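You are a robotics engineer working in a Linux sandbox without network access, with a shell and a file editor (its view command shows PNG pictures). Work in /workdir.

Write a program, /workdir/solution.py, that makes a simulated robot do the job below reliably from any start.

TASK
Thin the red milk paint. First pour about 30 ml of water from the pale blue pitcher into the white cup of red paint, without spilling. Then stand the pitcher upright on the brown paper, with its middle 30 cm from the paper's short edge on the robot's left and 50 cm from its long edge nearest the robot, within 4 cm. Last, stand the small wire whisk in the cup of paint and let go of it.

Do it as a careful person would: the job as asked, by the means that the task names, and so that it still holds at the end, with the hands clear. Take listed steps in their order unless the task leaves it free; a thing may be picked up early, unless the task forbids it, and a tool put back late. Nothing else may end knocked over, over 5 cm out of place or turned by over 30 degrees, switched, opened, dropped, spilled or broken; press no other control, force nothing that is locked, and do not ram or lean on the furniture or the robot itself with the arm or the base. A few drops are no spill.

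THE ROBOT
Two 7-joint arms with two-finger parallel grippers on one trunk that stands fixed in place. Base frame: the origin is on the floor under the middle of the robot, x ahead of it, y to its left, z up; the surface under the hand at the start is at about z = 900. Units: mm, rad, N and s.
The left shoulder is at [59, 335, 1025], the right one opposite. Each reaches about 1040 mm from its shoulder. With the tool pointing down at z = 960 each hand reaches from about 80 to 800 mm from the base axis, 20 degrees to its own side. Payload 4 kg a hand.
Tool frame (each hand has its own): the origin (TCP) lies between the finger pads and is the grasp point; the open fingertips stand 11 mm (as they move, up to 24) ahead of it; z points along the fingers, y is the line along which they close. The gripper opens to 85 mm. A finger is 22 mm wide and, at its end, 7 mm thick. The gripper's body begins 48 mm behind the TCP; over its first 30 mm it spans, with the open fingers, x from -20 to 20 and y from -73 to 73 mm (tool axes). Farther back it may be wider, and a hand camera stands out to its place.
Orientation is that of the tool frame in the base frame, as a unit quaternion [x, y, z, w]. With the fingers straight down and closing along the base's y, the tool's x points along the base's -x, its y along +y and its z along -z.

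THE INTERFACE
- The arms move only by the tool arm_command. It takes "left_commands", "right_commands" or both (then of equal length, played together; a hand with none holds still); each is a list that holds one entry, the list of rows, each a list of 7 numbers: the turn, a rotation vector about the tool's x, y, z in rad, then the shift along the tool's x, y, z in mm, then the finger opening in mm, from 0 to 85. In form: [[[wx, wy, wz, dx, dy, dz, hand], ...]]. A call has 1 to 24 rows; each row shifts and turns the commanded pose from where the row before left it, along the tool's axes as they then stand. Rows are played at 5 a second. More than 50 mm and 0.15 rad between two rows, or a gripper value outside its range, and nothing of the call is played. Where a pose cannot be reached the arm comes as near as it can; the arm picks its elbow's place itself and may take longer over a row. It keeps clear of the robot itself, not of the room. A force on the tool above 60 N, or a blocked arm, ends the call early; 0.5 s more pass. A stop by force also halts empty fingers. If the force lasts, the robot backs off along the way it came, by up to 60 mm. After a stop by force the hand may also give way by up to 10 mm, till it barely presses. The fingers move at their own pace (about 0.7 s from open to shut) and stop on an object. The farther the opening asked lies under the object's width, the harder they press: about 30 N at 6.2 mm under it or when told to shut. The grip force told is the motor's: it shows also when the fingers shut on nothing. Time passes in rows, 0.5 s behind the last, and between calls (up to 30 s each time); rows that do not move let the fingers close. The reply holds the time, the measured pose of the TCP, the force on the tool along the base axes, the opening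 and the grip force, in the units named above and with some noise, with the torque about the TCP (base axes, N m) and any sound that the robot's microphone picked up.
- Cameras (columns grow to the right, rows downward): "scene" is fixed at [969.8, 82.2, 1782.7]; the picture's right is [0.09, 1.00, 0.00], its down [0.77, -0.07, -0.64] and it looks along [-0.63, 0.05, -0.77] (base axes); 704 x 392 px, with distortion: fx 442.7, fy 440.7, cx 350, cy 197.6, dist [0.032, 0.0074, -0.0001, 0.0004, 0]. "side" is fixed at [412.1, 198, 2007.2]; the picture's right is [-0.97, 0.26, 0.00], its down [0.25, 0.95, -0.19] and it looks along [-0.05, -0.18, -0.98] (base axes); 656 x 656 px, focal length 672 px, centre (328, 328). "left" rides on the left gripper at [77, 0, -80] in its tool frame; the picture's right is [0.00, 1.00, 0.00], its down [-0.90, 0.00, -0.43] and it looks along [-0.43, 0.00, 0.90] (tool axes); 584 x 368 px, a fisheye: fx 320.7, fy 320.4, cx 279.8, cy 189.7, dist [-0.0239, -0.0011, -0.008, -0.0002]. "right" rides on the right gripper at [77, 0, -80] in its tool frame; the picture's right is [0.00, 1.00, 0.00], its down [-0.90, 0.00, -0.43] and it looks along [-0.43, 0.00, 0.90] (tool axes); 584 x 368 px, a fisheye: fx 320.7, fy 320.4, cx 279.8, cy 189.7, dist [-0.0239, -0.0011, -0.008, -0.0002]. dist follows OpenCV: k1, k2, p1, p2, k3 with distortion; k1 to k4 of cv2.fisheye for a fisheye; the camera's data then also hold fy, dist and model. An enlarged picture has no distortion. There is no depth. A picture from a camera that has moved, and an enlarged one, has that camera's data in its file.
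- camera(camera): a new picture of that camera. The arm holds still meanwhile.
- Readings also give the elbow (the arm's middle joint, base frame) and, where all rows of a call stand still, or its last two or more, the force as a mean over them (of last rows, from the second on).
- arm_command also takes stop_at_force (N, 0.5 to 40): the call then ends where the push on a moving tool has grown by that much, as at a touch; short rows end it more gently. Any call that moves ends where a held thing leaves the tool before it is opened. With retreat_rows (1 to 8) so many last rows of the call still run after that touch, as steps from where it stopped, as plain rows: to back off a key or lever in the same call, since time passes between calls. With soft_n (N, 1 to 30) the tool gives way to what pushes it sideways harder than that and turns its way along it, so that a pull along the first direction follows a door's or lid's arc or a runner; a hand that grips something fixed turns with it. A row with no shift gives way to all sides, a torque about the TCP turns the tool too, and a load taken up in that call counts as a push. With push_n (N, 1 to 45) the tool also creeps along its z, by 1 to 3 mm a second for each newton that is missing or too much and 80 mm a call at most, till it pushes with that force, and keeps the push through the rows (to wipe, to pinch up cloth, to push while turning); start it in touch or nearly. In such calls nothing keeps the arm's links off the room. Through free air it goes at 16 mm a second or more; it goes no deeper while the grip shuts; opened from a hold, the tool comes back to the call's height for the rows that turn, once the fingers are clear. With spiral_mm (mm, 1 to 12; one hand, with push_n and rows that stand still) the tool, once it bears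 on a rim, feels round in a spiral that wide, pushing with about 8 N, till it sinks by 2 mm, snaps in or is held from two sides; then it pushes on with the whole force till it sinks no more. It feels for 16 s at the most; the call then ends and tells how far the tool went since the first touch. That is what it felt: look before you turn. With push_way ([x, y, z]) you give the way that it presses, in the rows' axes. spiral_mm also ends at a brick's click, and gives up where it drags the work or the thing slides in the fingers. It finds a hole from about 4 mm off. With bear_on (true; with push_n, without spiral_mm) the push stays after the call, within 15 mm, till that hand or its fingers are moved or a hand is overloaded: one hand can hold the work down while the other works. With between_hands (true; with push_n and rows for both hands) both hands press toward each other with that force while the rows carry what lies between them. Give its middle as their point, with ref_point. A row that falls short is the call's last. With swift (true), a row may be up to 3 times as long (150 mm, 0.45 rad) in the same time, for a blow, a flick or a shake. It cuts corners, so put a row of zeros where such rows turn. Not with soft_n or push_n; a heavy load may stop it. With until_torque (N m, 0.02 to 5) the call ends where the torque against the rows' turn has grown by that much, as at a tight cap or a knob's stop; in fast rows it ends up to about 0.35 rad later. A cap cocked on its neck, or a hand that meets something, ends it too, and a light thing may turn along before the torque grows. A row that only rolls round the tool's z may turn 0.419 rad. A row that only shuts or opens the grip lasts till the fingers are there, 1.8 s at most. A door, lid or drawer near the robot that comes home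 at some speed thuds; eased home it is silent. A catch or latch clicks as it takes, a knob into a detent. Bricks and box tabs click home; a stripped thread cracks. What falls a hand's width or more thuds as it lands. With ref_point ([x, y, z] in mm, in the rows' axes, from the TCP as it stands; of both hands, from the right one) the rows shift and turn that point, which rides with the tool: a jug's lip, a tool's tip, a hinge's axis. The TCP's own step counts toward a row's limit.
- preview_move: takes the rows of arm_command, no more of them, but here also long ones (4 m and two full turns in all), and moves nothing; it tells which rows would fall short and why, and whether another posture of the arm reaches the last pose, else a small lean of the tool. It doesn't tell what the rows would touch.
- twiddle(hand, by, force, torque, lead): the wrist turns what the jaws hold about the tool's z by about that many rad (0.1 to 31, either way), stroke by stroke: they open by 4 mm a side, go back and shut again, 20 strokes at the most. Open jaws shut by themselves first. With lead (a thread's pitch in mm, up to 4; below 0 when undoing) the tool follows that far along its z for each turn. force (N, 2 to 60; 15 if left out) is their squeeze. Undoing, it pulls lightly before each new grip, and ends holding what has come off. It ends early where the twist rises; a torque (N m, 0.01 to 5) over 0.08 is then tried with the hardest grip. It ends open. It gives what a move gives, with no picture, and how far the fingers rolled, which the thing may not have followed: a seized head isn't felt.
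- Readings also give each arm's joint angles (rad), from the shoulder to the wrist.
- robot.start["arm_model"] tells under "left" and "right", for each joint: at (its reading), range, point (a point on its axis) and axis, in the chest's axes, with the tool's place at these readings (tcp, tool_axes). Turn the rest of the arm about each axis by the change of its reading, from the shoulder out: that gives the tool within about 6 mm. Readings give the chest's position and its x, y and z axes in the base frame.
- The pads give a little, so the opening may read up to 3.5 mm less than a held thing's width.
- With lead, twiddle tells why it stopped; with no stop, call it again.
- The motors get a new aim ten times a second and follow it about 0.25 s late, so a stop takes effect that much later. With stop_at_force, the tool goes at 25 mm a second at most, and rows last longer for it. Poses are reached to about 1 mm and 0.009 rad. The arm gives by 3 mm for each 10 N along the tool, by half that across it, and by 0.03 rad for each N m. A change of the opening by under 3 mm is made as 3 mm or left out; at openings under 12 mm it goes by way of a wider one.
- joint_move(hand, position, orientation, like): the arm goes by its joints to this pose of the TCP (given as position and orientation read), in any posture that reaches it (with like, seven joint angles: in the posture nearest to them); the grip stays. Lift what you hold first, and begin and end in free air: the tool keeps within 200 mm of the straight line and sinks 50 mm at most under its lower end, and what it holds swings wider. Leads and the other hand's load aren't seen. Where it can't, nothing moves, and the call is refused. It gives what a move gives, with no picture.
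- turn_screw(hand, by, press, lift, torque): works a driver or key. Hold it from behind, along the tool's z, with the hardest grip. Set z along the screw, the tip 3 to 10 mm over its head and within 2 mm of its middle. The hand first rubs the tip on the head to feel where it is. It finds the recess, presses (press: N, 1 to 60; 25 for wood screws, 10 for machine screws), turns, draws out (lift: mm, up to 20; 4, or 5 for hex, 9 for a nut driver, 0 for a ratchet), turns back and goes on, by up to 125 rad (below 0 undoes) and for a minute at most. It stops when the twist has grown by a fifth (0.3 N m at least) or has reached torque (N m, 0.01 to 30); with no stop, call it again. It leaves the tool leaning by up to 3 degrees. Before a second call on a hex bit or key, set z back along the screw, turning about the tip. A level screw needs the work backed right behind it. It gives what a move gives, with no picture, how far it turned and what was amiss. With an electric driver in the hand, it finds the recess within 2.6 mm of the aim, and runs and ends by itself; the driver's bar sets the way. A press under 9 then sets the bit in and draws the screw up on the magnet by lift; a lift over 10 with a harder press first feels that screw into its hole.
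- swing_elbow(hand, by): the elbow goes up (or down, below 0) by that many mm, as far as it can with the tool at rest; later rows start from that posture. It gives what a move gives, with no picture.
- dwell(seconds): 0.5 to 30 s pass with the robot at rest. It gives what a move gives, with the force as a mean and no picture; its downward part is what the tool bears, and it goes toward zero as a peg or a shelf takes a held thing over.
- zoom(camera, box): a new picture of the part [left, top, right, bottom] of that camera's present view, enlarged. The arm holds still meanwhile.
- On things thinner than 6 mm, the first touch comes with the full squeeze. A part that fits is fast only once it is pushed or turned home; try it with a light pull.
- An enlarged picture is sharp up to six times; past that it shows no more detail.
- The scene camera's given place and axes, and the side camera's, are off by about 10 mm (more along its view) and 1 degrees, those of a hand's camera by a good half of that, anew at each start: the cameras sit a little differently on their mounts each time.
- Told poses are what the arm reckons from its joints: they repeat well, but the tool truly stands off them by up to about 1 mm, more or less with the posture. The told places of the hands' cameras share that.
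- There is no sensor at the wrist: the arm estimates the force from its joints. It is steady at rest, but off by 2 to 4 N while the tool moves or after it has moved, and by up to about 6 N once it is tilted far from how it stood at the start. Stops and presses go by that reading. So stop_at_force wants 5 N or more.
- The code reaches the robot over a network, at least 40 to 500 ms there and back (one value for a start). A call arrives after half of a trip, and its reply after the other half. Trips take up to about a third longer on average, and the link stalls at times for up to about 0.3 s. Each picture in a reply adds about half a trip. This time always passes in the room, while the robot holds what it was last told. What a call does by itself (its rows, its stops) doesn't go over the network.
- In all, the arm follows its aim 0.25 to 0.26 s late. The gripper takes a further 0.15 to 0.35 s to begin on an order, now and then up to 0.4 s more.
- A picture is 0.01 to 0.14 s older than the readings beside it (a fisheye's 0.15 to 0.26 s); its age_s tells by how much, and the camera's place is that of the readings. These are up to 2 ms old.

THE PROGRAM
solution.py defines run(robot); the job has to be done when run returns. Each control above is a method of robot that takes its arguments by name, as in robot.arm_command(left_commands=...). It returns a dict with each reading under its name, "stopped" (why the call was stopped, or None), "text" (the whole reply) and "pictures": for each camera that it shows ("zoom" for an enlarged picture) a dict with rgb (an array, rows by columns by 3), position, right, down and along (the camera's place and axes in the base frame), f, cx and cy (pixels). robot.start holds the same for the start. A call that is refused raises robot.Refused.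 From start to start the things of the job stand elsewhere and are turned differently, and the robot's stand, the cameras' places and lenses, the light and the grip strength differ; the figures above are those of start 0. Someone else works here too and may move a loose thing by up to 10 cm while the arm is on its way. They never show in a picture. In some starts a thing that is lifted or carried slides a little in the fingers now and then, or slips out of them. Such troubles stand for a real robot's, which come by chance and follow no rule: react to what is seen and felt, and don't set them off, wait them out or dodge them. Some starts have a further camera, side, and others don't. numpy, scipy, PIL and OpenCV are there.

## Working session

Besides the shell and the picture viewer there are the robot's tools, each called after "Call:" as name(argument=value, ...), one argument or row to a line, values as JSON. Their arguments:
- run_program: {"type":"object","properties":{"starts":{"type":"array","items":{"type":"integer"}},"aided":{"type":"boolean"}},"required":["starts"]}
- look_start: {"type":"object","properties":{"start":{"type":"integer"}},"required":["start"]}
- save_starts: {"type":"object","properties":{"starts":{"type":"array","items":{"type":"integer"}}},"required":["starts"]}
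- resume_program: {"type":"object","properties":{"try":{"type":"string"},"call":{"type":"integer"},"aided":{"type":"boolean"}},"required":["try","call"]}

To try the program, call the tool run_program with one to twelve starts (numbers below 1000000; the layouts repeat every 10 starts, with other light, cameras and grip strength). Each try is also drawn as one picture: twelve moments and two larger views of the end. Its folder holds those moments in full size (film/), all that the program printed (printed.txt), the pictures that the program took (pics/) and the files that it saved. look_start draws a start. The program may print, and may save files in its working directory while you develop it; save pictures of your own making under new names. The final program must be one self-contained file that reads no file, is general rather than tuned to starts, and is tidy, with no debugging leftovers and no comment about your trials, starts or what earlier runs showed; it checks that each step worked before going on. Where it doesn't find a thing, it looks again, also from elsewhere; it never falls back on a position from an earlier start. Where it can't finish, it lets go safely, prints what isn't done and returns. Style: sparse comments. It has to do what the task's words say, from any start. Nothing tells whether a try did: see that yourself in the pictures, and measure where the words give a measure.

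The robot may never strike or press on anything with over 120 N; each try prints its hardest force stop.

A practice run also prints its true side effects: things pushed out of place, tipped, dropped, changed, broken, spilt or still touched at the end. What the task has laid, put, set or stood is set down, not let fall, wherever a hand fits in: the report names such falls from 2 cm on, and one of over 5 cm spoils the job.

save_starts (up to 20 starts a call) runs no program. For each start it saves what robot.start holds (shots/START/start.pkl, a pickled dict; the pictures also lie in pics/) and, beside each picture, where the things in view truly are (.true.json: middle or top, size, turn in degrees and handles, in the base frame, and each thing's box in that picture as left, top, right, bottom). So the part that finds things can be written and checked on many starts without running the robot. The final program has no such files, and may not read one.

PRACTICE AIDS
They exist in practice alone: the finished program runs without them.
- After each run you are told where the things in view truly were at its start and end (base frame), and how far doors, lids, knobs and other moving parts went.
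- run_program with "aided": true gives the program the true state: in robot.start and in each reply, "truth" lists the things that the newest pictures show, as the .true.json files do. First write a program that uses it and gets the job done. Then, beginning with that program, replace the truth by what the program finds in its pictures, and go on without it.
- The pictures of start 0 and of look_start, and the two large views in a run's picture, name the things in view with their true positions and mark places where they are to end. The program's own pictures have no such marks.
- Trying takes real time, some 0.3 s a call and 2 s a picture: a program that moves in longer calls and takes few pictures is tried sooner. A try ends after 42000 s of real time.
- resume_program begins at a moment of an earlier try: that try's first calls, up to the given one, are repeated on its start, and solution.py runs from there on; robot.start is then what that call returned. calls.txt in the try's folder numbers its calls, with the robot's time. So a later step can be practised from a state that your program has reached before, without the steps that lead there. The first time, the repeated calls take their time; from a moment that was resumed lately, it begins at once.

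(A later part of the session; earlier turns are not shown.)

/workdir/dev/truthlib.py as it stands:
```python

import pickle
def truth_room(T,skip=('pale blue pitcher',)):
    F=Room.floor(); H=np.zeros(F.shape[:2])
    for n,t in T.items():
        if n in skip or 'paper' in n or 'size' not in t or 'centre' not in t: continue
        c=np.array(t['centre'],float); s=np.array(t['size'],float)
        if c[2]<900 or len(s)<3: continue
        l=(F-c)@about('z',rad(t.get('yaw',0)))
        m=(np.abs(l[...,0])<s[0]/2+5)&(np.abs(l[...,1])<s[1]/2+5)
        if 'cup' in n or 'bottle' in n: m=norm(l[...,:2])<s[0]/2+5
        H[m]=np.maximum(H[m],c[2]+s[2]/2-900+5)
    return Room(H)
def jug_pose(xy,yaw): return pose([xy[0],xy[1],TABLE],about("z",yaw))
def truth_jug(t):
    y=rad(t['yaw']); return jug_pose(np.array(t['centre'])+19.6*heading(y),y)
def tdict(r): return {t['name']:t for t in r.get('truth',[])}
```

```bash
cd /workdir; cat src/b_view.py src/c1_calib.py src/c2_colour.py src/c3_find.py; cat dev/rec.py dev/build.sh
```

```text
# ---------------------------------------------------------------- pictures

class View:
    """A picture from a hand's camera, whose pose is corrected by its mount error."""

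    def __init__(self, picture, camera, mount_error, tool, opening, paper_tints):
        self.rgb = np.ascontiguousarray(picture["rgb"]).astype(np.float32)
        self.camera, self.mount_error, self.tool, self.opening = camera, mount_error, tool, opening
        self.paper_tints = paper_tints
        self.told = pose(picture["position"], np.array([picture[k] for k in ("right", "down", "along")], float).T)
        self.focal = np.array([picture["f"], picture.get("fy", picture["f"])], float)
        self.centre = np.array([picture["cx"], picture["cy"]], float) - 0.5
        self.model, self.dist = picture.get("model"), picture.get("dist")
        self.size = np.array(self.rgb.shape[1::-1])
        self.cache = {}

    def pose(self, error=None):
        error = self.mount_error if error is None else error
        axes = axes_of(self.tool)
        return pose(place_of(self.told) + axes @ error[:3], rotation(axes @ error[3:]) @ axes_of(self.told))

    @property
    def eye(self):
        return place_of(self.pose())

    def project(self, points):
        T = self.pose()
        local = (points - place_of(T)) @ axes_of(T)
        xy, z = local[..., :2], local[..., 2:]
        if self.model == "fisheye":
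            angle = np.minimum(np.arctan2(norm(xy)[..., None], z), 1.35)
            xy = unit(xy) * angle * np.polyval(np.r_[self.dist[::-1], 1], angle ** 2)
        else:
            xy = xy / np.maximum(z, 1e-3)
            if self.model == "radial":
                k1, k2, _, _, k3 = self.dist
                xy = xy * np.polyval([k3, k2, k1, 1], np.minimum(norm(xy)[..., None] ** 2, 2))
        return xy * self.focal + self.centre

    def rays(self, pixels):
        xy = (np.asarray(pixels, float) - self.centre) / self.focal
        seen = norm(xy)[..., None]
        r = seen
        if self.model:
            terms = np.r_[self.dist[::-1], 1] if self.model == "fisheye" else [self.dist[4], self.dist[1], self.dist[0], 1]
            for _ in range(8):
                r = seen / np.polyval(terms, np.minimum(r ** 2, 2))
        angle = r if self.model == "fisheye" else np.arctan(r)
        return np.concatenate([unit(xy) * np.sin(angle), np.cos(angle)], -1) @ axes_of(self.pose()).T

    def on_plane(self, pixels, height):
        rays = self.rays(pixels)
        return self.eye + rays * (height - self.eye[2]) / np.minimum(rays[..., 2:], -1e-3)

    def sample(self, image, pixels, outside=0.0):
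        flat = np.clip(pixels, -99, 9999).reshape(-1, 2).astype(np.float32)
        padded = np.resize(flat, (len(flat) // 1024 + 1, 1024, 2))
        values = cv2.remap(image, padded, None, cv2.INTER_LINEAR, borderValue=(outside,) * 3)
        return values.reshape((-1,) + image.shape[2:])[:len(flat)].reshape(pixels.shape[:-1] + image.shape[2:])

    @property
    def free(self):
        """1 where the picture is not taken up by the hand's own fingers."""
        if "free" not in self.cache:
            mask = np.ones(self.rgb.shape[:2], np.float32)
            mask[[0, -1]], mask[:, [0, -1]] = 0, 0
            half = self.opening / 2
            boxes = [(15, half - 4, half + 15, -25, 28), (22, half - 6, half + 38, -60, -15), (24, -5, half, -60, -36)]
            for x, y0, y1, z0, z1 in boxes:
                for side in (1, -1):
                    grid = np.meshgrid([-x, 0, x], side * np.linspace(y0, y1, 3), np.linspace(z0, z1, 3))
                    corners = self.project(carry(self.tool, np.stack(grid, -1).reshape(-1, 3)))
                    cv2.fillConvexPoly(mask, cv2.convexHull(np.clip(corners, -4000, 4000).astype(np.int32)), 0)
            self.cache["free"] = mask
        return self.cache["free"]

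    def usable(self, pixels):
        return self.sample(self.free, pixels) > 0.99

    def box_round(self, points, margin=0.0):
        pixels = self.project(points)
        return np.r_[np.maximum(pixels.min(0) - margin, 0), np.minimum(pixels.max(0) + margin, self.size)]


def camera_poses(eye, target, rolls):
    """Tool poses that put the hand's camera at eye, looking at target."""
    along = unit(target - eye)
    right = unit(np.cross(along, [-1.0, 0, 0.3]))
    R = np.stack([right, np.cross(along, right), along], -1)
    return pose(eye, R[..., None, :, :] @ about("z", np.asarray(rolls, float))).reshape(-1, 4, 4) @ inv(CAMERA)



def table_grid(step, height=TABLE):
    x, y = np.meshgrid(np.arange(110, 930, step), np.arange(-560, 740, step), indexing="ij")
    return np.stack([x, y, 0 * x + height], -1).astype(float)


def from_above(view, image, grid):
    """The image laid out on the grid, and where that is well seen."""
    pixels = view.project(grid)
    rays = grid - view.eye
    return view.sample(image, pixels), view.usable(pixels) & (norm(rays[..., :2]) < -1.3 * rays[..., 2])


def summit(scores):
    """The place of the highest score, between the cells."""
    i, j = np.unravel_index(scores.argmax(), scores.shape)
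    if not (0 < i < len(scores) - 1 and 0 < j < scores.shape[1] - 1):
        return None
    lines = scores[i - 1:i + 2, j], scores[i, j - 1:j + 2]
    return np.array([i, j]) + [(a - c) / (2 * (a - 2 * b + c) - 1e-9) for a, b, c in lines]


def shared_marks(views, reach):
    """Marks on the table that two views show: the two views' numbers and the two places."""
    step, half = 2.0, 8
    grid = table_grid(step)
    maps, marks = [], []
    for view in views:
        image, seen = from_above(view, np.log(view.rgb[..., 1] + 12), grid)
        maps.append((cv2.GaussianBlur(image, (0, 0), 0.8), ndimage.minimum_filter(seen, 2 * half + 5, mode="constant")))
    for a, (image, seen) in enumerate(maps):
        corners = cv2.goodFeaturesToTrack(image, 200, 0.004, 7, mask=seen.astype(np.uint8), blockSize=7)
        for j, i in np.reshape([] if corners is None else corners, (-1, 2)).astype(int):
            patch, r = image[i - half:i + half + 1, j - half:j + half + 1], half + reach
            for b, (second, also_seen) in enumerate(maps):
                window = second[max(i - r, 0):i + r + 1, max(j - r, 0):j + r + 1]
                if b == a or not also_seen[i, j] or window.size < (2 * r + 1) ** 2:
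                    continue
                scores = cv2.matchTemplate(window, patch, cv2.TM_CCOEFF_NORMED)
                peak = summit(scores)
                if peak is not None and scores.max() > 0.88 and (scores > scores.max() - 0.04).sum() < 16:
                    marks.append([a, b, *grid[i, j], *(grid[i, j] + step * np.r_[peak - reach, 0])])
    marks = np.reshape(marks, (-1, 8))
    return marks[:, :2].astype(int), marks[:, 2:].reshape(-1, 2, 3)


def calibrate(views, mount_error):
    """Finds how the hand cameras sit on their mounts, so that all views agree about the table."""
    spread = np.tile([6, 6, 8, 0.012, 0.012, 0.012], 2)
    for reach, tolerance in ((14, 3.0), (4, 0.7)):
        pairs, places = shared_marks(views, reach)
        now = np.array([view.pose() for view in views])[pairs]
        rays = np.einsum("npji,npj->npi", axes_of(now), places - place_of(now))
        along = unit((place_of(now[:, 0]) - place_of(now[:, 1]))[:, :2])

        def misfit(x):
            errors = dict(zip(HANDS, (x * spread).reshape(2, 6)))
            T = np.array([view.pose(errors[view.camera]) for view in views])[pairs]
            d = np.einsum("npij,npj->npi", axes_of(T), rays)
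            hits = place_of(T) + d * (TABLE - place_of(T)[..., 2:]) / d[..., 2:]
            apart = (hits[:, 0] - hits[:, 1])[:, :2]
            across = apart[:, 0] * along[:, 1] - apart[:, 1] * along[:, 0]
            return np.r_[across / tolerance, (apart * along).sum(1) / tolerance, x]

        x = np.concatenate([mount_error[hand] for hand in HANDS]) / spread
        fit = optimize.least_squares(misfit, x, loss="cauchy")
        for hand, error in zip(HANDS, (fit.x * spread).reshape(2, 6)):
            mount_error[hand][:] = error
    return len(pairs), np.median(np.abs(fit.fun)) * tolerance


# ---------------------------------------------------------------- colours

def ramp(value, zero, one):
    return np.clip((value - zero) / (one - zero), 0, 1)


def tints(view):
    """Red over green, green over blue and brightness, as logarithms counted from the brown paper's."""
    if "tints" not in view.cache:
        r, g, b = np.moveaxis(np.log(cv2.GaussianBlur(view.rgb, (0, 0), 0.7) + 5), -1, 0)
        image = np.dstack([r - g, g - b, g])
        pixels = view.project(table_grid(16.0)[6:-4, 4:-26].reshape(-1, 3))
        samples = view.sample(image, pixels[view.usable(pixels)])
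        if len(samples) < 10:
            samples = image[::16, ::16].reshape(-1, 3)
        warmth = samples[:, 0] + samples[:, 1]
        samples = samples[warmth >= np.percentile(warmth, 20)]
        if len(view.paper_tints) >= 4:
            usual = np.median(view.paper_tints[:4], 0)
            samples = np.r_[samples[norm(samples[:, :2] - usual[:2]) < 0.08], [usual] * 20]
        alike = norm(samples[:, None, :2] - samples[:, :2]) < 0.05
        view.paper_tints.append(np.median(samples[alike[alike.sum(1).argmax()]], 0))
        view.cache["tints"] = np.moveaxis(image - view.paper_tints[-1], -1, 0)
    return view.cache["tints"]


def colour(view, name):
    """How much each pixel has of the named colour, from 0 to 1."""
    if name not in view.cache:
        u, v, light = tints(view)
        recipes = {
            "pale": lambda: ramp(u + v, -0.05, -0.3) * ramp(light, -1.3, -0.7),
            "blue": lambda: ramp(u, -0.04, -0.17) * ramp(v, 0.0, -0.08) * ramp(u - v, 0.16, 0.08) * ramp(light, -1.3, -0.7),
            "red": lambda: ramp(u - v, 0.15, 0.6),
            "paper": lambda: ramp(np.hypot(u, 0.8 * v), 0.12, 0.07) * ramp(light, -1.1, -0.8),
        }
        view.cache[name] = recipes[name]().astype(np.float32)
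    return view.cache[name]


def layer(views, name, grid):
    """The colour at each grid point, as the mean of the views that show the point."""
    total, count = 0.0, 0.0
    for view in views:
        pixels = view.project(grid)
        seen = view.usable(pixels)
        total, count = total + seen * view.sample(colour(view, name), pixels), count + seen
    return (total / np.maximum(count, 1)).astype(np.float32), count > 0


# ---------------------------------------------------------------- shapes, as lists of convex parts

def ring(radius, height):
    return radius * heading(np.arange(48) * np.pi / 24) + height * UP


def lathe(rings):
    return [np.r_[a, b] for a, b in zip(rings, rings[1:])]


def tube(points, width, thickness):
    """Rings along a curve in the xz plane."""
    across = np.cross(unit(np.gradient(points, axis=0)), [0, 1, 0])
    c, s, _ = heading(np.arange(12) * np.pi / 6).T[..., None]
    return [p + c * a * thickness / 2 + s * [0, width / 2, 0] for p, a in zip(points, across)]


def jug_rings():
    """The pitcher's frame: origin under the body's axis, x toward the spout."""
    rings = [ring(radius, height) for height, radius in [
        (0, 42), (15, 56), (30, 63.7), (45, 66.6), (60, 66.6), (75, 64), (90, 58.8), (105, 53.4), (116, 48.5)]]
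    angle, knots = np.abs(np.degrees(wrap(np.arange(48) * np.pi / 24))), [0, 7.5, 15, 30, 60, 90, 135, 180]
    rim = ring(1, 1) * np.interp(angle, knots, [72, 70.8, 67.3, 58.2, 53.6, 51.6, 54.5, 58.8])[:, None]
    rim[:, 2] = np.interp(angle, knots, [147, 146.5, 146.5, 143.5, 142.5, 141, 143.3, 145.5])
    return rings + [rings[-1] + (rim - rings[-1]) * [0.3, 0.3, 0.5], rim]


JUG_LIP = np.array([72, 0, 147.0])
JUG_MIDDLE = np.array([-12, 0, 0.0])
JUG_HANDLE = np.array([[-60, 0, 39], [-88, 0, 60], [-99, 0, 79], [-103, 0, 103], [-96, 0, 135], [-85, 0, 150], [-72, 0, 140],
                       [-52, 0, 125.0]])
JUG_BODY = lathe(jug_rings())
JUG_EAR = lathe(tube(JUG_HANDLE, 16, 13))
JUG = JUG_BODY + JUG_EAR
CUP_RIM, CUP_RADIUS = 75.0, 57.0
# The whisk's frame: origin in the middle of the handle, x toward the wires.
WHISK_HANDLE = lathe(tube(np.array([[-42, 0, 0], [42, 0, 0.0]]), 11, 11))
WHISK_HEAD = np.array([104.5, 0, 0])
SHAPES = {"pitcher": JUG, "cup": lathe([ring(46, 0), ring(60, CUP_RIM)]),
          "whisk": WHISK_HANDLE + lathe(tube(np.array([[42, 0, 0], [125, 0, 0.0]]), 34, 34))}


def silhouette(view, T, shape):
    mask = np.zeros(view.rgb.shape[:2], np.uint8)
    for part in shape:
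        corners = np.clip(view.project(carry(T, part)), -2000, 2000)
        cv2.fillConvexPoly(mask, cv2.convexHull(np.round(corners * 16).astype(np.int32)), 1, shift=4)
    return mask


def outline(view, T, shape):
    """Points of the shape on its outline in the view, and the outward directions in the picture."""
    hulls, points, normals = [], [], []
    for part in shape:
        pixels = view.project(carry(T, part))
        order = cv2.convexHull(pixels.astype(np.float32), returnPoints=False).ravel()
        for a, b in zip(order, np.roll(order, -1)):
            side = pixels[b] - pixels[a]
            t = (np.arange(min(int(norm(side) / 3) + 1, 30)) + 0.5) / min(int(norm(side) / 3) + 1, 30)
            points.append(part[a] + np.outer(t, part[b] - part[a]))
            normals.append(np.tile(unit([side[1], -side[0]]), (len(t), 1)))
    points, normals = np.concatenate(points), np.concatenate(normals)
    pixels = view.project(carry(T, points))
    mask = silhouette(view, T, shape).astype(np.float32)
    outer = (view.sample(mask, pixels + 1.8 * normals) < 0.1) & (view.sample(mask, pixels + 5 * normals) < 0.1)
    return points[outer], normals[outer]


def edges_near(view, name, pixels, normals, reach):
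    """How far out along each normal the colour ends, and how clearly."""
    steps = np.linspace(-1.5, 1.5, 37) * reach
    lines = pixels[:, None] + steps[:, None] * normals[:, None]
    profile = view.sample(colour(view, name), lines)
    fall = -ndimage.gaussian_filter1d(profile, 2.5, axis=1, order=1)[:, 6:-6] * 6.3
    fall *= np.exp(-0.3 * (steps[6:-6] / reach) ** 2)
    weights = np.maximum(fall - 0.7 * fall.max(1, keepdims=True), 1e-9)
    weights *= np.abs(np.arange(25) - fall.argmax(1)[:, None]) < 4
    return weights @ steps[6:-6] / weights.sum(1), fall.max(1) * view.usable(lines).all(1)


def fit_shape(views, name, shape, T, freedom, reaches=(14, 8, 4, 3)):
    """Moves the shape till its outline lies on the colour's edges; freedom is the likely error of the pose, in its
    own axes. Also gives the share of the visible outline that found an edge."""
    freedom, x = np.array(freedom, float), np.zeros(6)

    def moved(x):
        return T @ pose(x[:3] * freedom[:3], rotation(x[3:] * freedom[3:]))

    for reach in reaches:
        found, shown = [], 0
        for view in views:
            points, normals = outline(view, moved(x), shape)
            pixels = view.project(carry(moved(x), points))
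            scale = view.focal[0] / norm(place_of(T) - view.eye)
            out, clear = edges_near(view, name, pixels, normals, max(reach * scale, 3))
            good, shown = clear > 0.25, shown + view.usable(pixels).sum()
            found.append((view, points[good], normals[good], (pixels * normals).sum(1)[good] + out[good], max(scale, 0.8)))

        def misfit(x):
            return np.concatenate([((view.project(carry(moved(x), points)) * normals).sum(1) - at) / scale / (reach / 3)
                                   for view, points, normals, at, scale in found] + [x])

        fit = optimize.least_squares(misfit, x, loss="cauchy")
        x = fit.x
    return moved(x), (np.abs(fit.fun[:-6]) < 2.2).sum() / max(shown, 60)


# ---------------------------------------------------------------- finding things

def disc(inner, outer, step):
    reach = np.arange(-(outer // step), outer // step + 1) * step
    distance = np.hypot(*np.meshgrid(reach, reach))
    kernel = ((distance >= inner) & (distance <= outer)).astype(np.float32)
    return kernel / kernel.sum()


def best_spot(score, grid):
    i = np.unravel_index(score.argmax(), score.shape)
    return grid[i], score[i]


def find_jug(views):
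    step = 5.0
    grid = table_grid(step)
    score = sum(cv2.filter2D(layer(views, "blue", grid + height * UP)[0], -1, disc(0, radius, step))
                for height, radius in ((20, 52), (60, 64), (120, 48))) / 3
    spot, score = best_spot(score, grid)
    if score < 0.45:
        return None
    views = sorted(views, key=lambda view: norm(view.eye - spot))[:6]
    T, _ = fit_shape(views, "blue", JUG_BODY, pose(spot), [20, 20, 0, 0, 0, 0], (25, 10))
    turned, covered = T @ pose(R=about("z", rad(np.arange(0, 360, 8.0)))), 0
    for view in views:
        gain = (2 * colour(view, "blue") - 0.8) * view.free * (1 - silhouette(view, T, JUG_BODY[:-2]))
        covered = covered + np.array([gain[silhouette(view, J, JUG_BODY[-2:] + JUG_EAR) > 0].sum() for J in turned])
    return refind_jug(views, turned[covered.argmax()])


def refind_jug(views, T):
    T, share = fit_shape(views, "blue", JUG, T, [15, 15, 0, 0, 0, 0.2])
    return T if share > 0.55 else None


def find_cup(views):
    """A pale rim with red paint under it."""
    step = 4.0
    grid = table_grid(step)
    paint = cv2.filter2D(layer(views, "red", grid + 44 * UP)[0], -1, disc(0, 40, step))
    rim = cv2.filter2D(layer(views, "pale", grid + CUP_RIM * UP)[0], -1, disc(50, 60, step))
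    spot, score = best_spot(np.minimum(paint, 0.6) * rim, grid)
    return refind_cup(views, pose(spot)) if score > 0.12 else None


def refind_cup(views, T):
    """Lays a ring on the bright ridge of the rim."""
    reach = np.arange(-95, 96.0)
    grid = place_of(T) + np.stack(np.meshgrid(reach, reach, CUP_RIM, indexing="ij"), -1)[:, :, 0]
    total, weights = 0.0, 1e-9
    for view in views:
        pixels = view.project(grid)
        image = view.sample(np.log(view.rgb[..., 2] + 8), pixels)
        ridge = np.clip(10 * (cv2.GaussianBlur(image, (0, 0), 1) - cv2.GaussianBlur(image, (0, 0), 4)), -1, 1)
        weight = ndimage.minimum_filter(view.usable(pixels), 7) * (300 / norm(view.eye - place_of(T))) ** 4
        total, weights = total + weight * ridge, weights + weight
    kernel = disc(CUP_RADIUS - 1.5, CUP_RADIUS + 1.5, 1.0)
    shown = cv2.filter2D((weights > 1e-6).astype(np.float32), -1, kernel)
    score = (cv2.filter2D((total / weights).astype(np.float32), -1, kernel) / np.maximum(shown, 0.4))[65:-65, 65:-65]
    peak = summit(score)
    return None if peak is None or score.max() < 0.45 else shifted(T, np.r_[peak - 30, 0])


def find_whisk(views):
    """The whisk lying on the table: a thin red bar with pale wires at one end."""
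    step = 2.0
    grid = table_grid(step, TABLE + 8)
    red, pale = layer(views, "red", grid)[0], layer(views, "pale", grid)[0]
    i, j = np.nonzero(red > 0.5)
    if not len(i):
        return None
    yaws = rad(np.arange(0, 360, 4.0))

    def probe(image, xs, ys):
        offsets = np.einsum("yab,pb->pya", about("z", yaws), [[x, y, 0] for x in xs for y in ys]) / step
        padded = np.pad(image, 60)
        return sum(padded[i[:, None] + 60 + o[:, 0], j[:, None] + 60 + o[:, 1]] for o in np.round(offsets).astype(int)) / len(offsets)

    length = np.linspace(-36, 36, 7)
    score = probe(red, length, [0]) - probe(red, length, [-10, 10]) - probe(red, [-50, 52, 60], [0]) \
        + np.minimum(probe(pale, [52, 60, 68, 76], [-2, 2]), 0.4)
    k, y = np.unravel_index(score.argmax(), score.shape)
    if score[k, y] < 0.6:
        return None
    return refind_whisk(views, pose(grid[i[k], j[k]], about("z", yaws[y]) @ about("y", -rad(4.5))))


def refind_whisk(views, T):
    T, share = fit_shape(views, "red", WHISK_HANDLE, T, [6, 6, 0, 0, 0, 0.1], (7, 4, 3))
    return T if share > 0.42 else None


FIND = {"pitcher": find_jug, "cup": find_cup, "whisk": find_whisk}
REFIND = {"pitcher": refind_jug, "cup": refind_cup, "whisk": refind_whisk}


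def largest(mask):
    labels, _ = ndimage.label(ndimage.binary_opening(mask, iterations=2))
    return labels == 1 + np.bincount(labels.ravel(), minlength=2)[1:].argmax()


def fit_line(along, across):
    """Slope and offset of the line that most of the points lie on."""
    offsets = across - np.outer(np.linspace(-0.3, 0.3, 61), along)
    votes = np.exp(-0.5 * ((offsets[:, :, None] - offsets[:, None]) / 6) ** 2).sum(2)
    s, k = np.unravel_index(votes.argmax(), votes.shape)
    close = np.abs(offsets[s] - offsets[s, k]) < 12
    return np.polyfit(along[close], across[close], 1)


def find_stand(views):
    """The place on the paper where the pitcher is to stand."""
    step = 4.0
    grid = table_grid(step) - [30, 0, 0]
    paper, seen = layer(views, "paper", grid)
    sheet = largest(paper > 0.5)
    rows, columns = np.flatnonzero(sheet.sum(1) > 40), np.flatnonzero(sheet.sum(0) > 40)
    last, first = sheet.shape[1] - 1 - sheet[rows, ::-1].argmax(1), sheet[:, columns].argmax(0)
    left = grid[rows, last][seen[rows, np.minimum(last + 3, sheet.shape[1] - 1)]]
    near = grid[first, columns][seen[np.maximum(first - 3, 0), columns]]
    if min(len(left), len(near)) < 30:
        return None
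    (a, left_at), (b, near_at) = fit_line(left[:, 0], left[:, 1] + step / 2), fit_line(near[:, 1], near[:, 0] - step / 2)
    return np.r_[np.linalg.solve([[-a, 1], [1, -b]], [left_at - FROM_LEFT * np.hypot(1, a), near_at + FROM_NEAR * np.hypot(1, b)]), TABLE]


def height_map(views, things):
    """Heights of what else is on the table: space is taken where no view shows paper through it."""
    floor = Room.floor()
    sheet = np.argwhere(largest(layer(views, "paper", floor)[0] > 0.4))[:, ::-1].astype(np.int32)
    sheet = cv2.fillConvexPoly(np.zeros(floor.shape[:2], np.float32), cv2.convexHull(sheet), 1)
    inner = cv2.erode(sheet, np.ones((3, 3)))
    cells = floor[:, :, None] + (np.arange(22) + 0.5)[:, None] * Room.CELL * UP
    clear, taken = 0, 0
    for view in views:
        pixels = view.project(cells)
        known = cv2.dilate(sum(silhouette(view, T, SHAPES[name]) for name, T in things.items()), np.ones((9, 9)))
        ground = (view.on_plane(pixels, TABLE) - Room.LOW)[..., 1::-1] / Room.CELL
        telling = (view.sample(view.free * (known == 0), pixels) > 0.99) & (view.sample(inner, ground) > 0.5)
        bare = view.sample(cv2.erode(colour(view, "paper"), np.ones((3, 3))), pixels) > 0.5
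        clear, taken = clear + (telling & bare), taken + (telling & ~bare)
    heights = np.cumprod((clear == 0) & (taken >= 2), 2).sum(2) * Room.CELL
    heights[:, np.flatnonzero(sheet.sum(0) > 20).max() + 9:] = UNSURVEYED_HEIGHT
    return ndimage.maximum_filter(heights, 3)


def paint_levels(view, cup, facing, low, high):
    """The height at which the paint ends on the cup's inner wall, at several places round the heading given."""
    heights = low[:, None] + np.arange(0, high, 0.1)
    directions = heading(facing[:, None] + rad(np.linspace(-4, 4, 7)))
    points = place_of(cup) + directions[:, :, None] * (43 + 0.11 * heights)[:, None, :, None] + heights[:, None, :, None] * UP
    rgb = view.sample(view.rgb, view.project(points)).mean(1) + 4
    rise = ndimage.gaussian_filter1d(np.log(rgb[..., 1] / rgb[..., 0]), 6, axis=1, order=1, mode="nearest")
    return heights[np.arange(len(heights)), rise.argmax(1)]

import pickle,sys,time,traceback
np.set_printoptions(linewidth=200,suppress=True,precision=2)
FL=[0,0]; LOG=[]; TRUTH={}; JOB=[]; VIEWS=[]
def tjug():
    t=TRUTH.get('pale blue pitcher'); return t and (np.array(t['centre'],float),t['yaw'],t['tilt'])
def say(*a): print('%5.1f'%JOB[0].body.now['time'],*a)
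_call=Body.call
def call(self,name,**a):
    try: r=_call(self,name,**a)
    except self.robot.Refused as e: say('REFUSED',name,str(e)[:120]); raise
    for t in r.get('truth',[]) or []: TRUTH[t['name']]=t
    if r.get('stopped'): say('STOP',name,str(r['stopped'])[:80])
    j=JOB[0]
    if j.hold is not None and j.unloaded is not None:
        f=self.force(j.holder)[2]-j.unloaded; z=self.tool(j.holder)[2,3]
        if abs(f-FL[0])>3 or abs(z-FL[1])>.7: say('Fz %.1f z %.1f'%(f,z),name,list(a)[-1]); FL[:]=f,z
    if 'sound' in r.get('text','') or 'heard' in r.get('text',''): say('SOUND',[l for l in r['text'].splitlines() if 'sound' in l or 'heard' in l])
    return r
Body.call=call
_view=Body.view
def view(self,camera,p):
    v=_view(self,camera,p); j=JOB[0]; f=sys._getframe(2); tag=f.f_code.co_name if f.f_code.co_name[0]!='<' else f.f_back.f_code.co_name
    LOG.append(dict(tag=tag,time=self.now['time'],camera=camera,pic={**p,'rgb':cv2.imencode('.png',np.ascontiguousarray(p['rgb']))[1]},err=self.mount_error[camera],tools={h:self.tool(h) for h in HANDS},opening={h:self.opening(h) for h in HANDS},q={h:self.joints(h) for h in HANDS},truth=dict(TRUTH),at=dict(j.at),held=j.held,grip=j.grip,bearing=None if j.hold is None else j.hold.bearing))
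    return v
Body.view=view
_fit=fit_shape; SH=[0]
SS=[]
def fit_shape(*a,**k):
    T,s=_fit(*a,**k); SH[0]=s; SS.append(s); return T,s
def errs(name,T):
    if name=='pitcher' and tjug():
        c,y,t=tjug(); yaw,tilt=angles_of(T); return 'err %s yaw %.1f tilt %.1f/%d'%(np.round((carry(T,np.array([[-19.6,0,78.]]))[0]-c)@about('z',yaw),1),np.degrees(wrap(yaw-rad(y))),np.degrees(np.arccos(min(T[2,2],1))),t)
    t=TRUTH.get({'cup':'paint cup','whisk':'mini whisk'}.get(name))
    if t: return 'err %s tilt %s'%(np.round(carry(T,np.array([[36.5 if name=='whisk' else 0,0,0]]))[0,:2]-t['centre'][:2],1),t['tilt'])
    return ''
def wrapm(cls,name,after=None,before=None):
    f=getattr(cls,name)
    def g(self,*a,**k):
        if before: before(self,*a)
        r=f(self,*a,**k)
        if after: after(self,r,*a)
        return r
    setattr(cls,name,g)
D=lambda a:np.round(np.degrees(wrap(np.array(a)))).astype(int)
wrapm(Job,'__init__',lambda s,r,*a:JOB.append(s))
wrapm(Job,'survey',lambda s,r:say('survey',len(LOG),*[n+' '+errs(n,T) for n,T in s.at.items()],s.stand.round()))
wrapm(Job,'confirm',lambda s,r,h,n:say('confirm',n,errs(n,s.at[n]),'share %.2f'%SH[0] if n!='cup' else ''))
wrapm(Job,'search',lambda s,r,h,n,x:say('search',n,errs(n,s.at[n])),lambda s,h,n,x:say('searching',n,'share %.2f'%SH[0]))
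wrapm(Job,'see_grip',lambda s,r,*h:say('grip',errs('pitcher',s.pose_of('pitcher')),'sh',(np.array(SS[-6:])*100).astype(int),'turn',np.degrees(rotvec(axes_of(s.grip@inv(s.taken)))).round(1),'mm %.1f'%norm(place_of(inv(s.taken)@s.grip)),'open',s.body.opening(s.worker),'z %.0f'%(place_of(s.pose_of('pitcher'))[2]-TABLE)))
G0=[None]
def _lv(s): G0[0]=s.grip
wrapm(Job,'level_jug',None,_lv)
wrapm(Job,'rated_holds',lambda s,r,J:say('holds',D(angles_of(J)[0]),D(r.bearing[:1]),r.merit[:1]))
wrapm(Job,'press',lambda s,r:say('press',D(s.hold.bearing),D(s.hold.pitch),s.body.force(s.holder),s.unloaded))
wrapm(Job,'travel',lambda s,r,h,w:say('travel',h,None if r is None else {k:(D(r[k]).tolist() if k in('yaw','handle','roll','bearing') else round(float(r[k]),2)) for k in('index','yaw','handle','roll','bearing','ease','cost') if k in r}) if r is None or 'index' in r else None)
WAY=[None]
def _pl(s,r,n,*p):
    WAY[0]=r; say('way',n,{k:(D(r[k]).tolist() if k in('yaw','handle','roll') else round(float(r[k]),2)) for k in('yaw','swing','handle','roll','ease','cost') if k in r},'open',s.body.opening(s.worker))
wrapm(Job,'planned',_pl)
wrapm(Job,'carry_jug',lambda s,r,route:say('carried dq',(s.body.joints(s.worker)-WAY[0].postures[len(route)]) if WAY[0] is not None else ''))
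wrapm(Job,'set_down',lambda s,r,T:say('set down dz %.1f'%(place_of(s.body.tool(s.worker)@inv(s.grip))[2]-place_of(T)[2])))
wrapm(Job,'stand_whisk',lambda s,r:say('whisk share %.2f'%SH[0],TRUTH.get('mini whisk'),TRUTH.get('paint cup')))
def _rd(s,r):
    j=JOB[0]; c=TRUTH.get('paint cup',{}); say('gauge tilt %.1f'%np.degrees(angles_of(j.pose_of('pitcher'))[1]),'ml %.1f'%r[0],r[1],'Fz %.0f'%(j.body.force(j.holder)[2]-j.unloaded),j.body.opening(j.worker),c.get('centre'),c.get('tilt'),'real %.0f'%(time.time()-T0))
wrapm(Gauge,'read',_rd)
wrapm(Gauge,'__init__',lambda s,r,*a:say('base',s.base.round(1)))
if DRY:
    def meter(self,yaw):
        self.move(self.worker,[pouring(self.at['cup'],yaw,FIRST_TILT)@self.grip],5,turn=.02); g=Gauge(self.body,self.holder,self.at['cup'],self.hold.bearing)
        self.tip(yaw,FIRST_TILT,rad(45),.03); g.read(); self.tip(yaw,rad(45),FIRST_TILT,.03); self.poured=30
    Job.meter=meter
_att=attempt
def attempt(*a):
    try: return _att(*a)
    except Exception as e:
        if not isinstance(e,Trouble): traceback.print_exc(file=sys.stdout)
        raise
_run=run
def run(robot):
    global T0
    T0=time.time(); out=sys.stdout; sys.stdout=open('out.txt','w',buffering=1)
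    for t in robot.start.get('truth',[]) or []: TRUTH[t['name']]=t
    try: _run(robot)
    except Exception: traceback.print_exc(file=sys.stdout)
    finally:
        say('end real %.1f min'%((time.time()-T0)/60)); sys.stdout=out; pickle.dump(LOG,open('log.pkl','wb'))
#!/bin/sh
# build.sh dry|wet|final
cd /workdir; cat src/[a-e]*.py > solution.py
[ "$1" = dry ] && { echo "DRY=True"; cat dev/rec.py; } >> solution.py
[ "$1" = wet ] && { echo "DRY=False"; cat dev/rec.py; } >> solution.py
python3 -m py_compile solution.py && wc -l solution.py
```

```bash
cd /workdir; ls runs/030_start110 runs/030_start113 runs/030_start115; for s in 110 113; do echo == $s; cat runs/030_start$s/printed.txt | tail -5; cat runs/030_start$s/out.txt 2>/dev/null | tail; tail -3 runs/030_start$s/calls.txt | cut -c1-200; done; cat dev/joblib.py; cat dev/t30.py; cat dev/show.sh
```

```text
runs/030_start110:
calls.txt
film
film.png
out.txt
pics
printed.txt
solution.py

runs/030_start113:
calls.txt
film
film.png
out.txt
pics
printed.txt
solution.py

runs/030_start115:
calls.txt
film
film.png
log.pkl
out.txt
pics
printed.txt
solution.py
== 110
 46.9 survey 9 pitcher err [-1.3 -0.9  0. ] yaw 0.2 tilt 0.0/0 cup err [ 1.2 -0.5] tilt 0 whisk err [1. 0.] tilt 4 [663.  68. 900.]
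20 44.4 s joint_move
21 44.7 s camera
22 46.9 s joint_move
== 113
 48.9 survey 9 pitcher err [-0.8 -2.2  0. ] yaw -0.2 tilt 0.0/0 cup err [-2.8  0.5] tilt 0 whisk err [-2.3  1.6] tilt 4 [658.  23. 900.]
 48.9 holds -136 [-40] [-0.15]
20 46.5 s joint_move
21 46.8 s camera
22 48.9 s joint_move
exec(open('/workdir/dev/off.py').read()); exec(compile(open('/workdir/src/e_job.py').read(),'e_job','exec'))
sys.path.insert(0,'/workdir/dev'); from mock import Mock
np.set_printoptions(linewidth=200,suppress=True,precision=2)
D=lambda a:np.round(np.degrees(wrap(np.array(a)))).astype(int)
R=pickle.load(open('/workdir/dev/rooms2.pkl','rb'))
def state(n,e):
    j=Job(Mock(n%10)); _,j.stand,H=R[100+n%10]; j.fixed=Room(H); j.at=dict(e['at']); j.held=e['held']; j.grip=e['grip']
    for h in HANDS:
        j.body.now[h+'_joint angles']=e['q'][h]; j.body.now[h+'_position']=place_of(e['tools'][h]); j.body.now[h+'_orientation']=quaternion(axes_of(e['tools'][h])); j.body.now[h+'_opening']=e['opening'][h]
    if e['bearing'] is not None: j.hold=Ways(bearing=e['bearing'])
    return j
def terms(arm,q,room,opening,fingers=True):
    balls = arm.balls(q, opening); keep = np.ones(len(BALL_RADII), bool); keep[:3], keep[FINGERS] = False, fingers
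    return np.array([(arm.slack(q) - 0.08) / 0.25, (np.abs(q[:, 3]) - 0.2) / 0.4, (arm.own_gap(balls) - 25) / 50,(room.gap(balls[:, keep], BALL_RADII[keep]) - 8) / 30]).T
def deaths(arm,w,room):
    import collections
    st=(np.abs(np.diff(w.postures,axis=1)).sum(2)>0).sum(1); q=w.postures[:,-1]; T=terms(arm,q,room,60); c=collections.Counter()
    for k in range(len(st)):
        if w.ease[k]>0: c['ok']+=1; continue
        why='unreached' if T[k].min()>0 else ['slack%d'%np.minimum(q[k]-arm.low,arm.high-q[k]).argmin(),'stretch','own','room'][T[k].argmin()]
        c[(int(st[k])//3*3,why)]+=1
    return sorted(c.items(),key=str)
exec(open('/workdir/dev/off.py').read())
ims=[]
for n in sys.argv[1].split(','):
    fs=sorted(glob.glob('/workdir/runs/%s/film/*.png'%n)); F=[cv2.GaussianBlur(cv2.imread(f)[...,::-1].astype(np.float32),(0,0),1.2) for f in fs]
    t=[l for l in open('/workdir/runs/%s/out.txt'%n) if 'gauge' in l or 'way whisk' in l or 'whisk share' in l]
    print(n,[l.split()[0] for l in t[-3:]],[f[-8:-4] for f in fs[6:]])
    for f,im in list(zip(fs,F))[-6:]:
        d=np.log(im+5)-np.log(F[0]+5); d-=np.median(d,(0,1)); ims.append(label(128+900*d,n[-3:]+' '+f[-8:-4]))
mont(ims,6,s=float(sys.argv[2]))
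#!/bin/sh
cd /workdir; for D in runs/$1*; do echo == $D; cat $D/out.txt $D/printed.txt 2>/dev/null | grep -E "${2:-.}" | sed "s/  */ /g; s/\[ /[/g; s/ \]/]/g; s/'//g" | cut -c1-${3:-170}; done
```

```bash
cd /workdir; cat runs/030_start115/out.txt | cut -c1-170
```

```text
 56.0 survey 9 pitcher err [ 0.9 -0.7  0. ] yaw 0.7 tilt 0.0/0 cup err [ 1.3 -0.4] tilt 0 whisk err [0.4 0.1] tilt 4 [661.  71. 900.]
 56.0 holds 76 [-90] [0.05]
 83.4 travel right {'index': 54.0, 'bearing': -90, 'ease': 0.84, 'cost': 1.05}
 84.9 confirm cup err [1.2 2.1] tilt 0 
 87.3 confirm cup err [1.3 1.9] tilt 0 
 92.0 Fz 0.0 z 989.6 arm_command right_commands
 93.1 Fz 0.6 z 987.6 arm_command right_commands
 95.3 Fz 6.2 z 987.0 arm_command right_commands
 97.5 Fz 14.0 z 986.5 arm_command right_commands
 98.6 Fz 17.3 z 986.4 arm_command right_commands
100.3 press -90 8 [ 6.  -1.7 15.3] -2.8
118.5 travel left {'index': 5.0, 'yaw': -176, 'ease': 0.58, 'cost': 0.39}
122.1 confirm pitcher err [-0.2 -0.9  0. ] yaw 0.1 tilt 0.0/0 share 0.93
124.0 confirm pitcher err [-0.5 -0.8  0. ] yaw -0.0 tilt 0.0/0 share 0.91
133.4 grip err [-0.4 -0.7 -0. ] yaw 0.1 tilt 1.8/1 sh [81 80 80 81 76 72] turn [ 1.5 -0.2 -0.2] mm 2.9 open 58.8 z 18
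135.7 way pitcher {'yaw': -177, 'swing': 1.88, 'ease': 0.55, 'cost': 0.17} open 58.8
139.7 grip err [-0.1 -0.6  0.5] yaw 0.1 tilt 0.6/1 sh [81 81 81 81 81 71] turn [ 1.9 -0.1 -0.5] mm 4.2 open 58.8 z 64
144.9 grip err [ 0.1 -0.8 -0.2] yaw -0.4 tilt 29.3/30 sh [81 81 81 81 81 72] turn [ 1.3 -0.7 -0.6] mm 3.1 open 58.8 z 59
149.4 grip err [ 0.1 -0.4 -0.3] yaw 0.2 tilt 37.8/38 sh [79 80 79 78 79 78] turn [ 1.4 -0.7 -0.3] mm 2.9 open 58.8 z 77
149.4 carried dq [-0.02  0.01 -0.05 -0.01  0.02 -0.02  0.01]
151.8 base [40.2 42.6 42.5 42.5 42.6 42.7 42.8 43.  43.2 43.5 41.3]
153.9 gauge tilt 38.8 ml 0.0 True Fz 19 58.8 [356.0, -227.0, 938.0] 0 real 251
155.6 gauge tilt 39.6 ml 0.0 True Fz 19 58.8 [356.0, -227.0, 938.0] 0 real 254
157.4 gauge tilt 40.5 ml 0.7 True Fz 19 58.8 [356.0, -227.0, 938.0] 0 real 258
159.8 gauge tilt 41.3 ml 0.7 True Fz 19 58.8 [356.0, -227.0, 938.0] 0 real 262
161.4 gauge tilt 42.1 ml 0.7 True Fz 19 58.8 [356.0, -227.0, 938.0] 0 real 265
163.3 gauge tilt 43.0 ml 0.7 True Fz 19 58.8 [356.0, -227.0, 938.0] 0 real 269
164.9 gauge tilt 43.6 ml 0.7 True Fz 19 58.8 [356.0, -227.0, 938.0] 0 real 272
166.5 gauge tilt 44.3 ml 0.7 True Fz 19 58.8 [356.0, -227.0, 938.0] 0 real 275
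168.1 gauge tilt 45.1 ml 0.7 True Fz 19 58.8 [356.0, -227.0, 938.0] 0 real 287
169.8 gauge tilt 45.8 ml 0.7 True Fz 19 58.8 [356.0, -227.0, 938.0] 0 real 300
171.6 gauge tilt 46.4 ml 0.7 True Fz 19 58.8 [356.0, -227.0, 938.0] 0 real 315
173.2 gauge tilt 47.7 ml 0.7 True Fz 19 58.8 [356.0, -227.0, 938.0] 0 real 342
174.9 gauge tilt 48.4 ml 0.7 True Fz 19 58.8 [356.0, -227.0, 938.0] 0 real 374
176.5 gauge tilt 49.5 ml 0.7 True Fz 19 58.8 [356.0, -227.0, 938.0] 0 real 404
178.3 gauge tilt 50.2 ml 0.7 True Fz 19 58.8 [356.0, -227.0, 938.0] 0 real 440
180.0 gauge tilt 51.1 ml 0.7 True Fz 19 58.8 [356.0, -227.0, 938.0] 0 real 469
182.3 gauge tilt 51.8 ml 0.7 True Fz 19 58.8 [356.0, -227.0, 938.0] 0 real 518
184.1 gauge tilt 52.5 ml 0.7 True Fz 19 58.8 [356.0, -227.0, 938.0] 0 real 546
185.7 gauge tilt 53.1 ml 0.7 True Fz 19 58.8 [356.0, -227.0, 938.0] 0 real 577
187.4 gauge tilt 54.0 ml -8.3 False Fz 19 58.8 [356.0, -227.0, 938.0] 0 real 625
190.7 gauge tilt 53.9 ml 0.7 True Fz 19 58.8 [356.0, -227.0, 938.0] 0 real 652
192.4 gauge tilt 54.9 ml 0.0 True Fz 19 58.8 [356.0, -227.0, 938.0] 0 real 676
194.1 gauge tilt 55.4 ml 0.7 True Fz 19 58.8 [356.0, -227.0, 938.0] 0 real 711
196.5 gauge tilt 56.4 ml 0.7 True Fz 19 58.8 [356.0, -227.0, 938.0] 0 real 761
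198.1 gauge tilt 57.3 ml 0.7 True Fz 19 58.8 [356.0, -227.0, 938.0] 0 real 804
199.8 gauge tilt 58.1 ml 0.7 True Fz 19 58.8 [356.0, -227.0, 938.0] 0 real 830
201.6 gauge tilt 59.0 ml 0.0 True Fz 19 58.8 [356.0, -227.0, 938.0] 0 real 861
203.2 gauge tilt 59.4 ml 0.0 True Fz 19 58.8 [356.0, -227.0, 938.0] 0 real 890
205.0 gauge tilt 60.4 ml 0.0 True Fz 19 58.8 [356.0, -227.0, 938.0] 0 real 931
206.7 gauge tilt 61.5 ml 0.0 True Fz 19 58.8 [356.0, -227.0, 938.0] 0 real 961
208.3 gauge tilt 62.2 ml 0.0 True Fz 19 58.8 [356.0, -227.0, 938.0] 0 real 1001
210.0 gauge tilt 62.8 ml 0.7 True Fz 19 58.8 [356.0, -227.0, 938.0] 0 real 1038
211.7 gauge tilt 63.5 ml 0.0 True Fz 19 58.8 [356.0, -227.0, 938.0] 0 real 1065
213.4 gauge tilt 64.6 ml 0.0 True Fz 19 58.8 [356.0, -227.0, 938.0] 0 real 1108
215.2 gauge tilt 65.5 ml 0.0 True Fz 19 58.8 [356.0, -227.0, 938.0] 0 real 1154
216.8 gauge tilt 66.2 ml -4.8 False Fz 19 58.8 [356.0, -227.0, 938.0] 0 real 1195
220.3 gauge tilt 66.2 ml -2.8 True Fz 19 58.8 [356.0, -227.0, 938.0] 0 real 1285
221.9 gauge tilt 66.9 ml -2.8 True Fz 19 58.8 [356.0, -227.0, 938.0] 0 real 1329
223.5 gauge tilt 67.8 ml -0.7 True Fz 19 58.8 [356.0, -227.0, 938.0] 0 real 1375
225.2 gauge tilt 68.6 ml 2.8 True Fz 19 58.8 [356.0, -227.0, 938.0] 0 real 1426
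228.7 gauge tilt 68.6 ml 12.4 True Fz 19 58.8 [356.0, -227.0, 938.0] 0 real 1519
232.7 gauge tilt 69.9 ml 31.1 True Fz 19 58.8 [356.0, -227.0, 938.0] 0 real 1633
240.9 way pitcher {'swing': 0.0, 'ease': 0.51, 'cost': 0.04} open 58.8
244.4 grip err [-0.4 -0.6 -0.2] yaw -0.1 tilt 21.1/21 sh [80 81 80 80 79 72] turn [ 1.6 -0.4 -0.4] mm 2.5 open 58.8 z 48
249.1 grip err [-0.5 -0.4 -0.6] yaw -0.2 tilt 0.2/1 sh [82 81 81 81 80 72] turn [ 1.4 -0.4 -0.5] mm 3.8 open 58.8 z 31
253.7 grip err [-0.5 -0.7  0.4] yaw -0.3 tilt 0.3/1 sh [80 80 80 80 80 71] turn [ 1.4 -0.4 -0.4] mm 2.8 open 58.8 z 34
253.7 carried dq [-0.    0.01 -0.03  0.    0.03 -0.   -0.01]
260.1 STOP arm_command stopped in row 8 (left hand): the force on the tool changed by as much as was as
264.5 set down dz -0.1
267.0 confirm pitcher err [-1.4 -0.8  0. ] yaw 0.2 tilt 0.0/0 share 0.93
283.6 travel left {'index': 2.0, 'handle': 150, 'roll': -50, 'ease': 0.35, 'cost': 0.29}
286.9 confirm whisk err [-0.  1.] tilt 4 share 0.90
288.9 confirm whisk err [-5.4  1.8] tilt 4 share 0.94
297.8 way whisk {'handle': 150, 'roll': -50, 'ease': 0.35, 'cost': 0.11} open 9.9
313.2 whisk share 0.58 {'name': 'mini whisk', 'centre': [336.0, -215.0, 960.0], 'size': [173.0, 33.0, 32.0], 'yaw': -28.0, 'tilt': 57, 'foot_top_z': [889.0, 1030.0]} {'na
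Done, with about 31 ml poured.
338.2 end real 34.9 min
```

```bash
cd /workdir; cat dev/off.py; cat dev/t22.py; cat dev/mock.py
```

```text
import pickle,sys,time,glob
for f in sorted(glob.glob('/workdir/src/[a-d]*.py')): exec(compile(open(f).read(),f,'exec'))
def load(n):
    V,T,S=pickle.load(open(f'/workdir/runs/013_start{n}/survey.pkl','rb'))
    err={h:np.zeros(6) for h in HANDS}
    P={h:[] for h in HANDS}
    return [View(p,h,err[h],t,o,P[h]) for h,p,t,o in V],T,S,err
def mont(ims,cols,name='m.png',s=1):
    ims=[np.clip(i,0,255).astype(np.uint8) for i in ims]; ims=[np.dstack([i]*3) if i.ndim==2 else i for i in ims]
    H=max(i.shape[0] for i in ims); W=max(i.shape[1] for i in ims); ims=[np.pad(i,((0,H-i.shape[0]),(0,W-i.shape[1]),(0,0))) for i in ims]
    while len(ims)%cols: ims.append(ims[0]*0)
    im=np.vstack([np.hstack(ims[i:i+cols]) for i in range(0,len(ims),cols)])[...,::-1]
    cv2.imwrite('/workdir/dev/'+name,cv2.resize(im,None,fx=s,fy=s,interpolation=cv2.INTER_AREA))
def cal(n):
    V,T,S,err=load(n); E=pickle.load(open('/workdir/dev/errs.pkl','rb'))[n]
    for h in HANDS: err[h][:]=E[h]
    return V,T,S
exec(open('/workdir/dev/truthlib.py').read())
def rec(run):
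    L=pickle.load(open(glob.glob('/workdir/runs/'+run)[0]+'/log.pkl','rb'))
    P={h:[] for h in HANDS}
    for e in L:
        e['v']=View({**e['pic'],'rgb':cv2.imdecode(e['pic']['rgb'],1)},e['camera'],e['err'],e['tools'][e['camera']],e['opening'][e['camera']],P[e['camera']])
    for e in L[:9]: tints(e['v'])
    return L
def label(im,t):
    im=np.ascontiguousarray(np.clip(im,0,255).astype(np.uint8)); cv2.putText(im,t,(4,22),0,.7,(255,255,0),2); return im
def draw(im,v,T,shape,col=(255,0,0)):
    pts,_=outline(v,T,shape)
    for p in v.project(carry(T,pts)).clip(-9,2000): cv2.circle(im,tuple(p.astype(int)),1,col,-1)
    return im
exec(open('/workdir/dev/off.py').read()); exec(compile(open('/workdir/src/e_job.py').read(),'e_job','exec'))
sys.path.insert(0,'/workdir/dev'); from mock import Mock
np.set_printoptions(linewidth=200,suppress=True,precision=2)
R=pickle.load(open('/workdir/dev/rooms2.pkl','rb')); D=lambda a:np.round(np.degrees(wrap(a))).astype(int)
for n in map(int,sys.argv[1:]):
    j=Job(Mock(n)); j.at,j.stand,H=R[100+n]; j.fixed=Room(H); t=time.time()
    w=j.rated_holds(j.at['pitcher']); print(n,'direct',D(w.bearing[:3]),D(w.pitch[:3]),w.ease[:3],w.merit[:3],'%.1fs'%(time.time()-t))
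    spot=j.spare_spot(j.stand+ASIDE); ways=j.placing_at(spot)(j.grasps_of('pitcher'),j.at['pitcher'])
    ends = ways.best(7, wrap(angles_of(ways.path[:, -2])[0]) / rad(60))
    print('   relay',spot,D(angles_of(ends.path[:,-2])[0]),ends.merit,np.array([j.rated_holds(T).merit.max(initial=-9) for T in ends.path[:,-2]]),'%.1fs'%(time.time()-t))
import pickle,glob,json,numpy as np
class Mock:
    class Refused(Exception): pass
    def __init__(s,n):
        s.start=pickle.load(open(f'/workdir/shots/{n}/start.pkl','rb')); T={}
        for f in glob.glob(f'/workdir/shots/{n}/pics/*.true.json'):
            for t in json.load(open(f))['things']: T[t['name']]=t
        s.start['truth']=list(T.values()); s.T=T
    def camera(s,camera): return {'truth':s.start['truth'],'pictures':s.start['pictures']}
    def joint_move(s,hand,position,orientation,like): return {'stopped':None,hand+'_position':position,hand+'_orientation':orientation,hand+'_joint angles':like}
```

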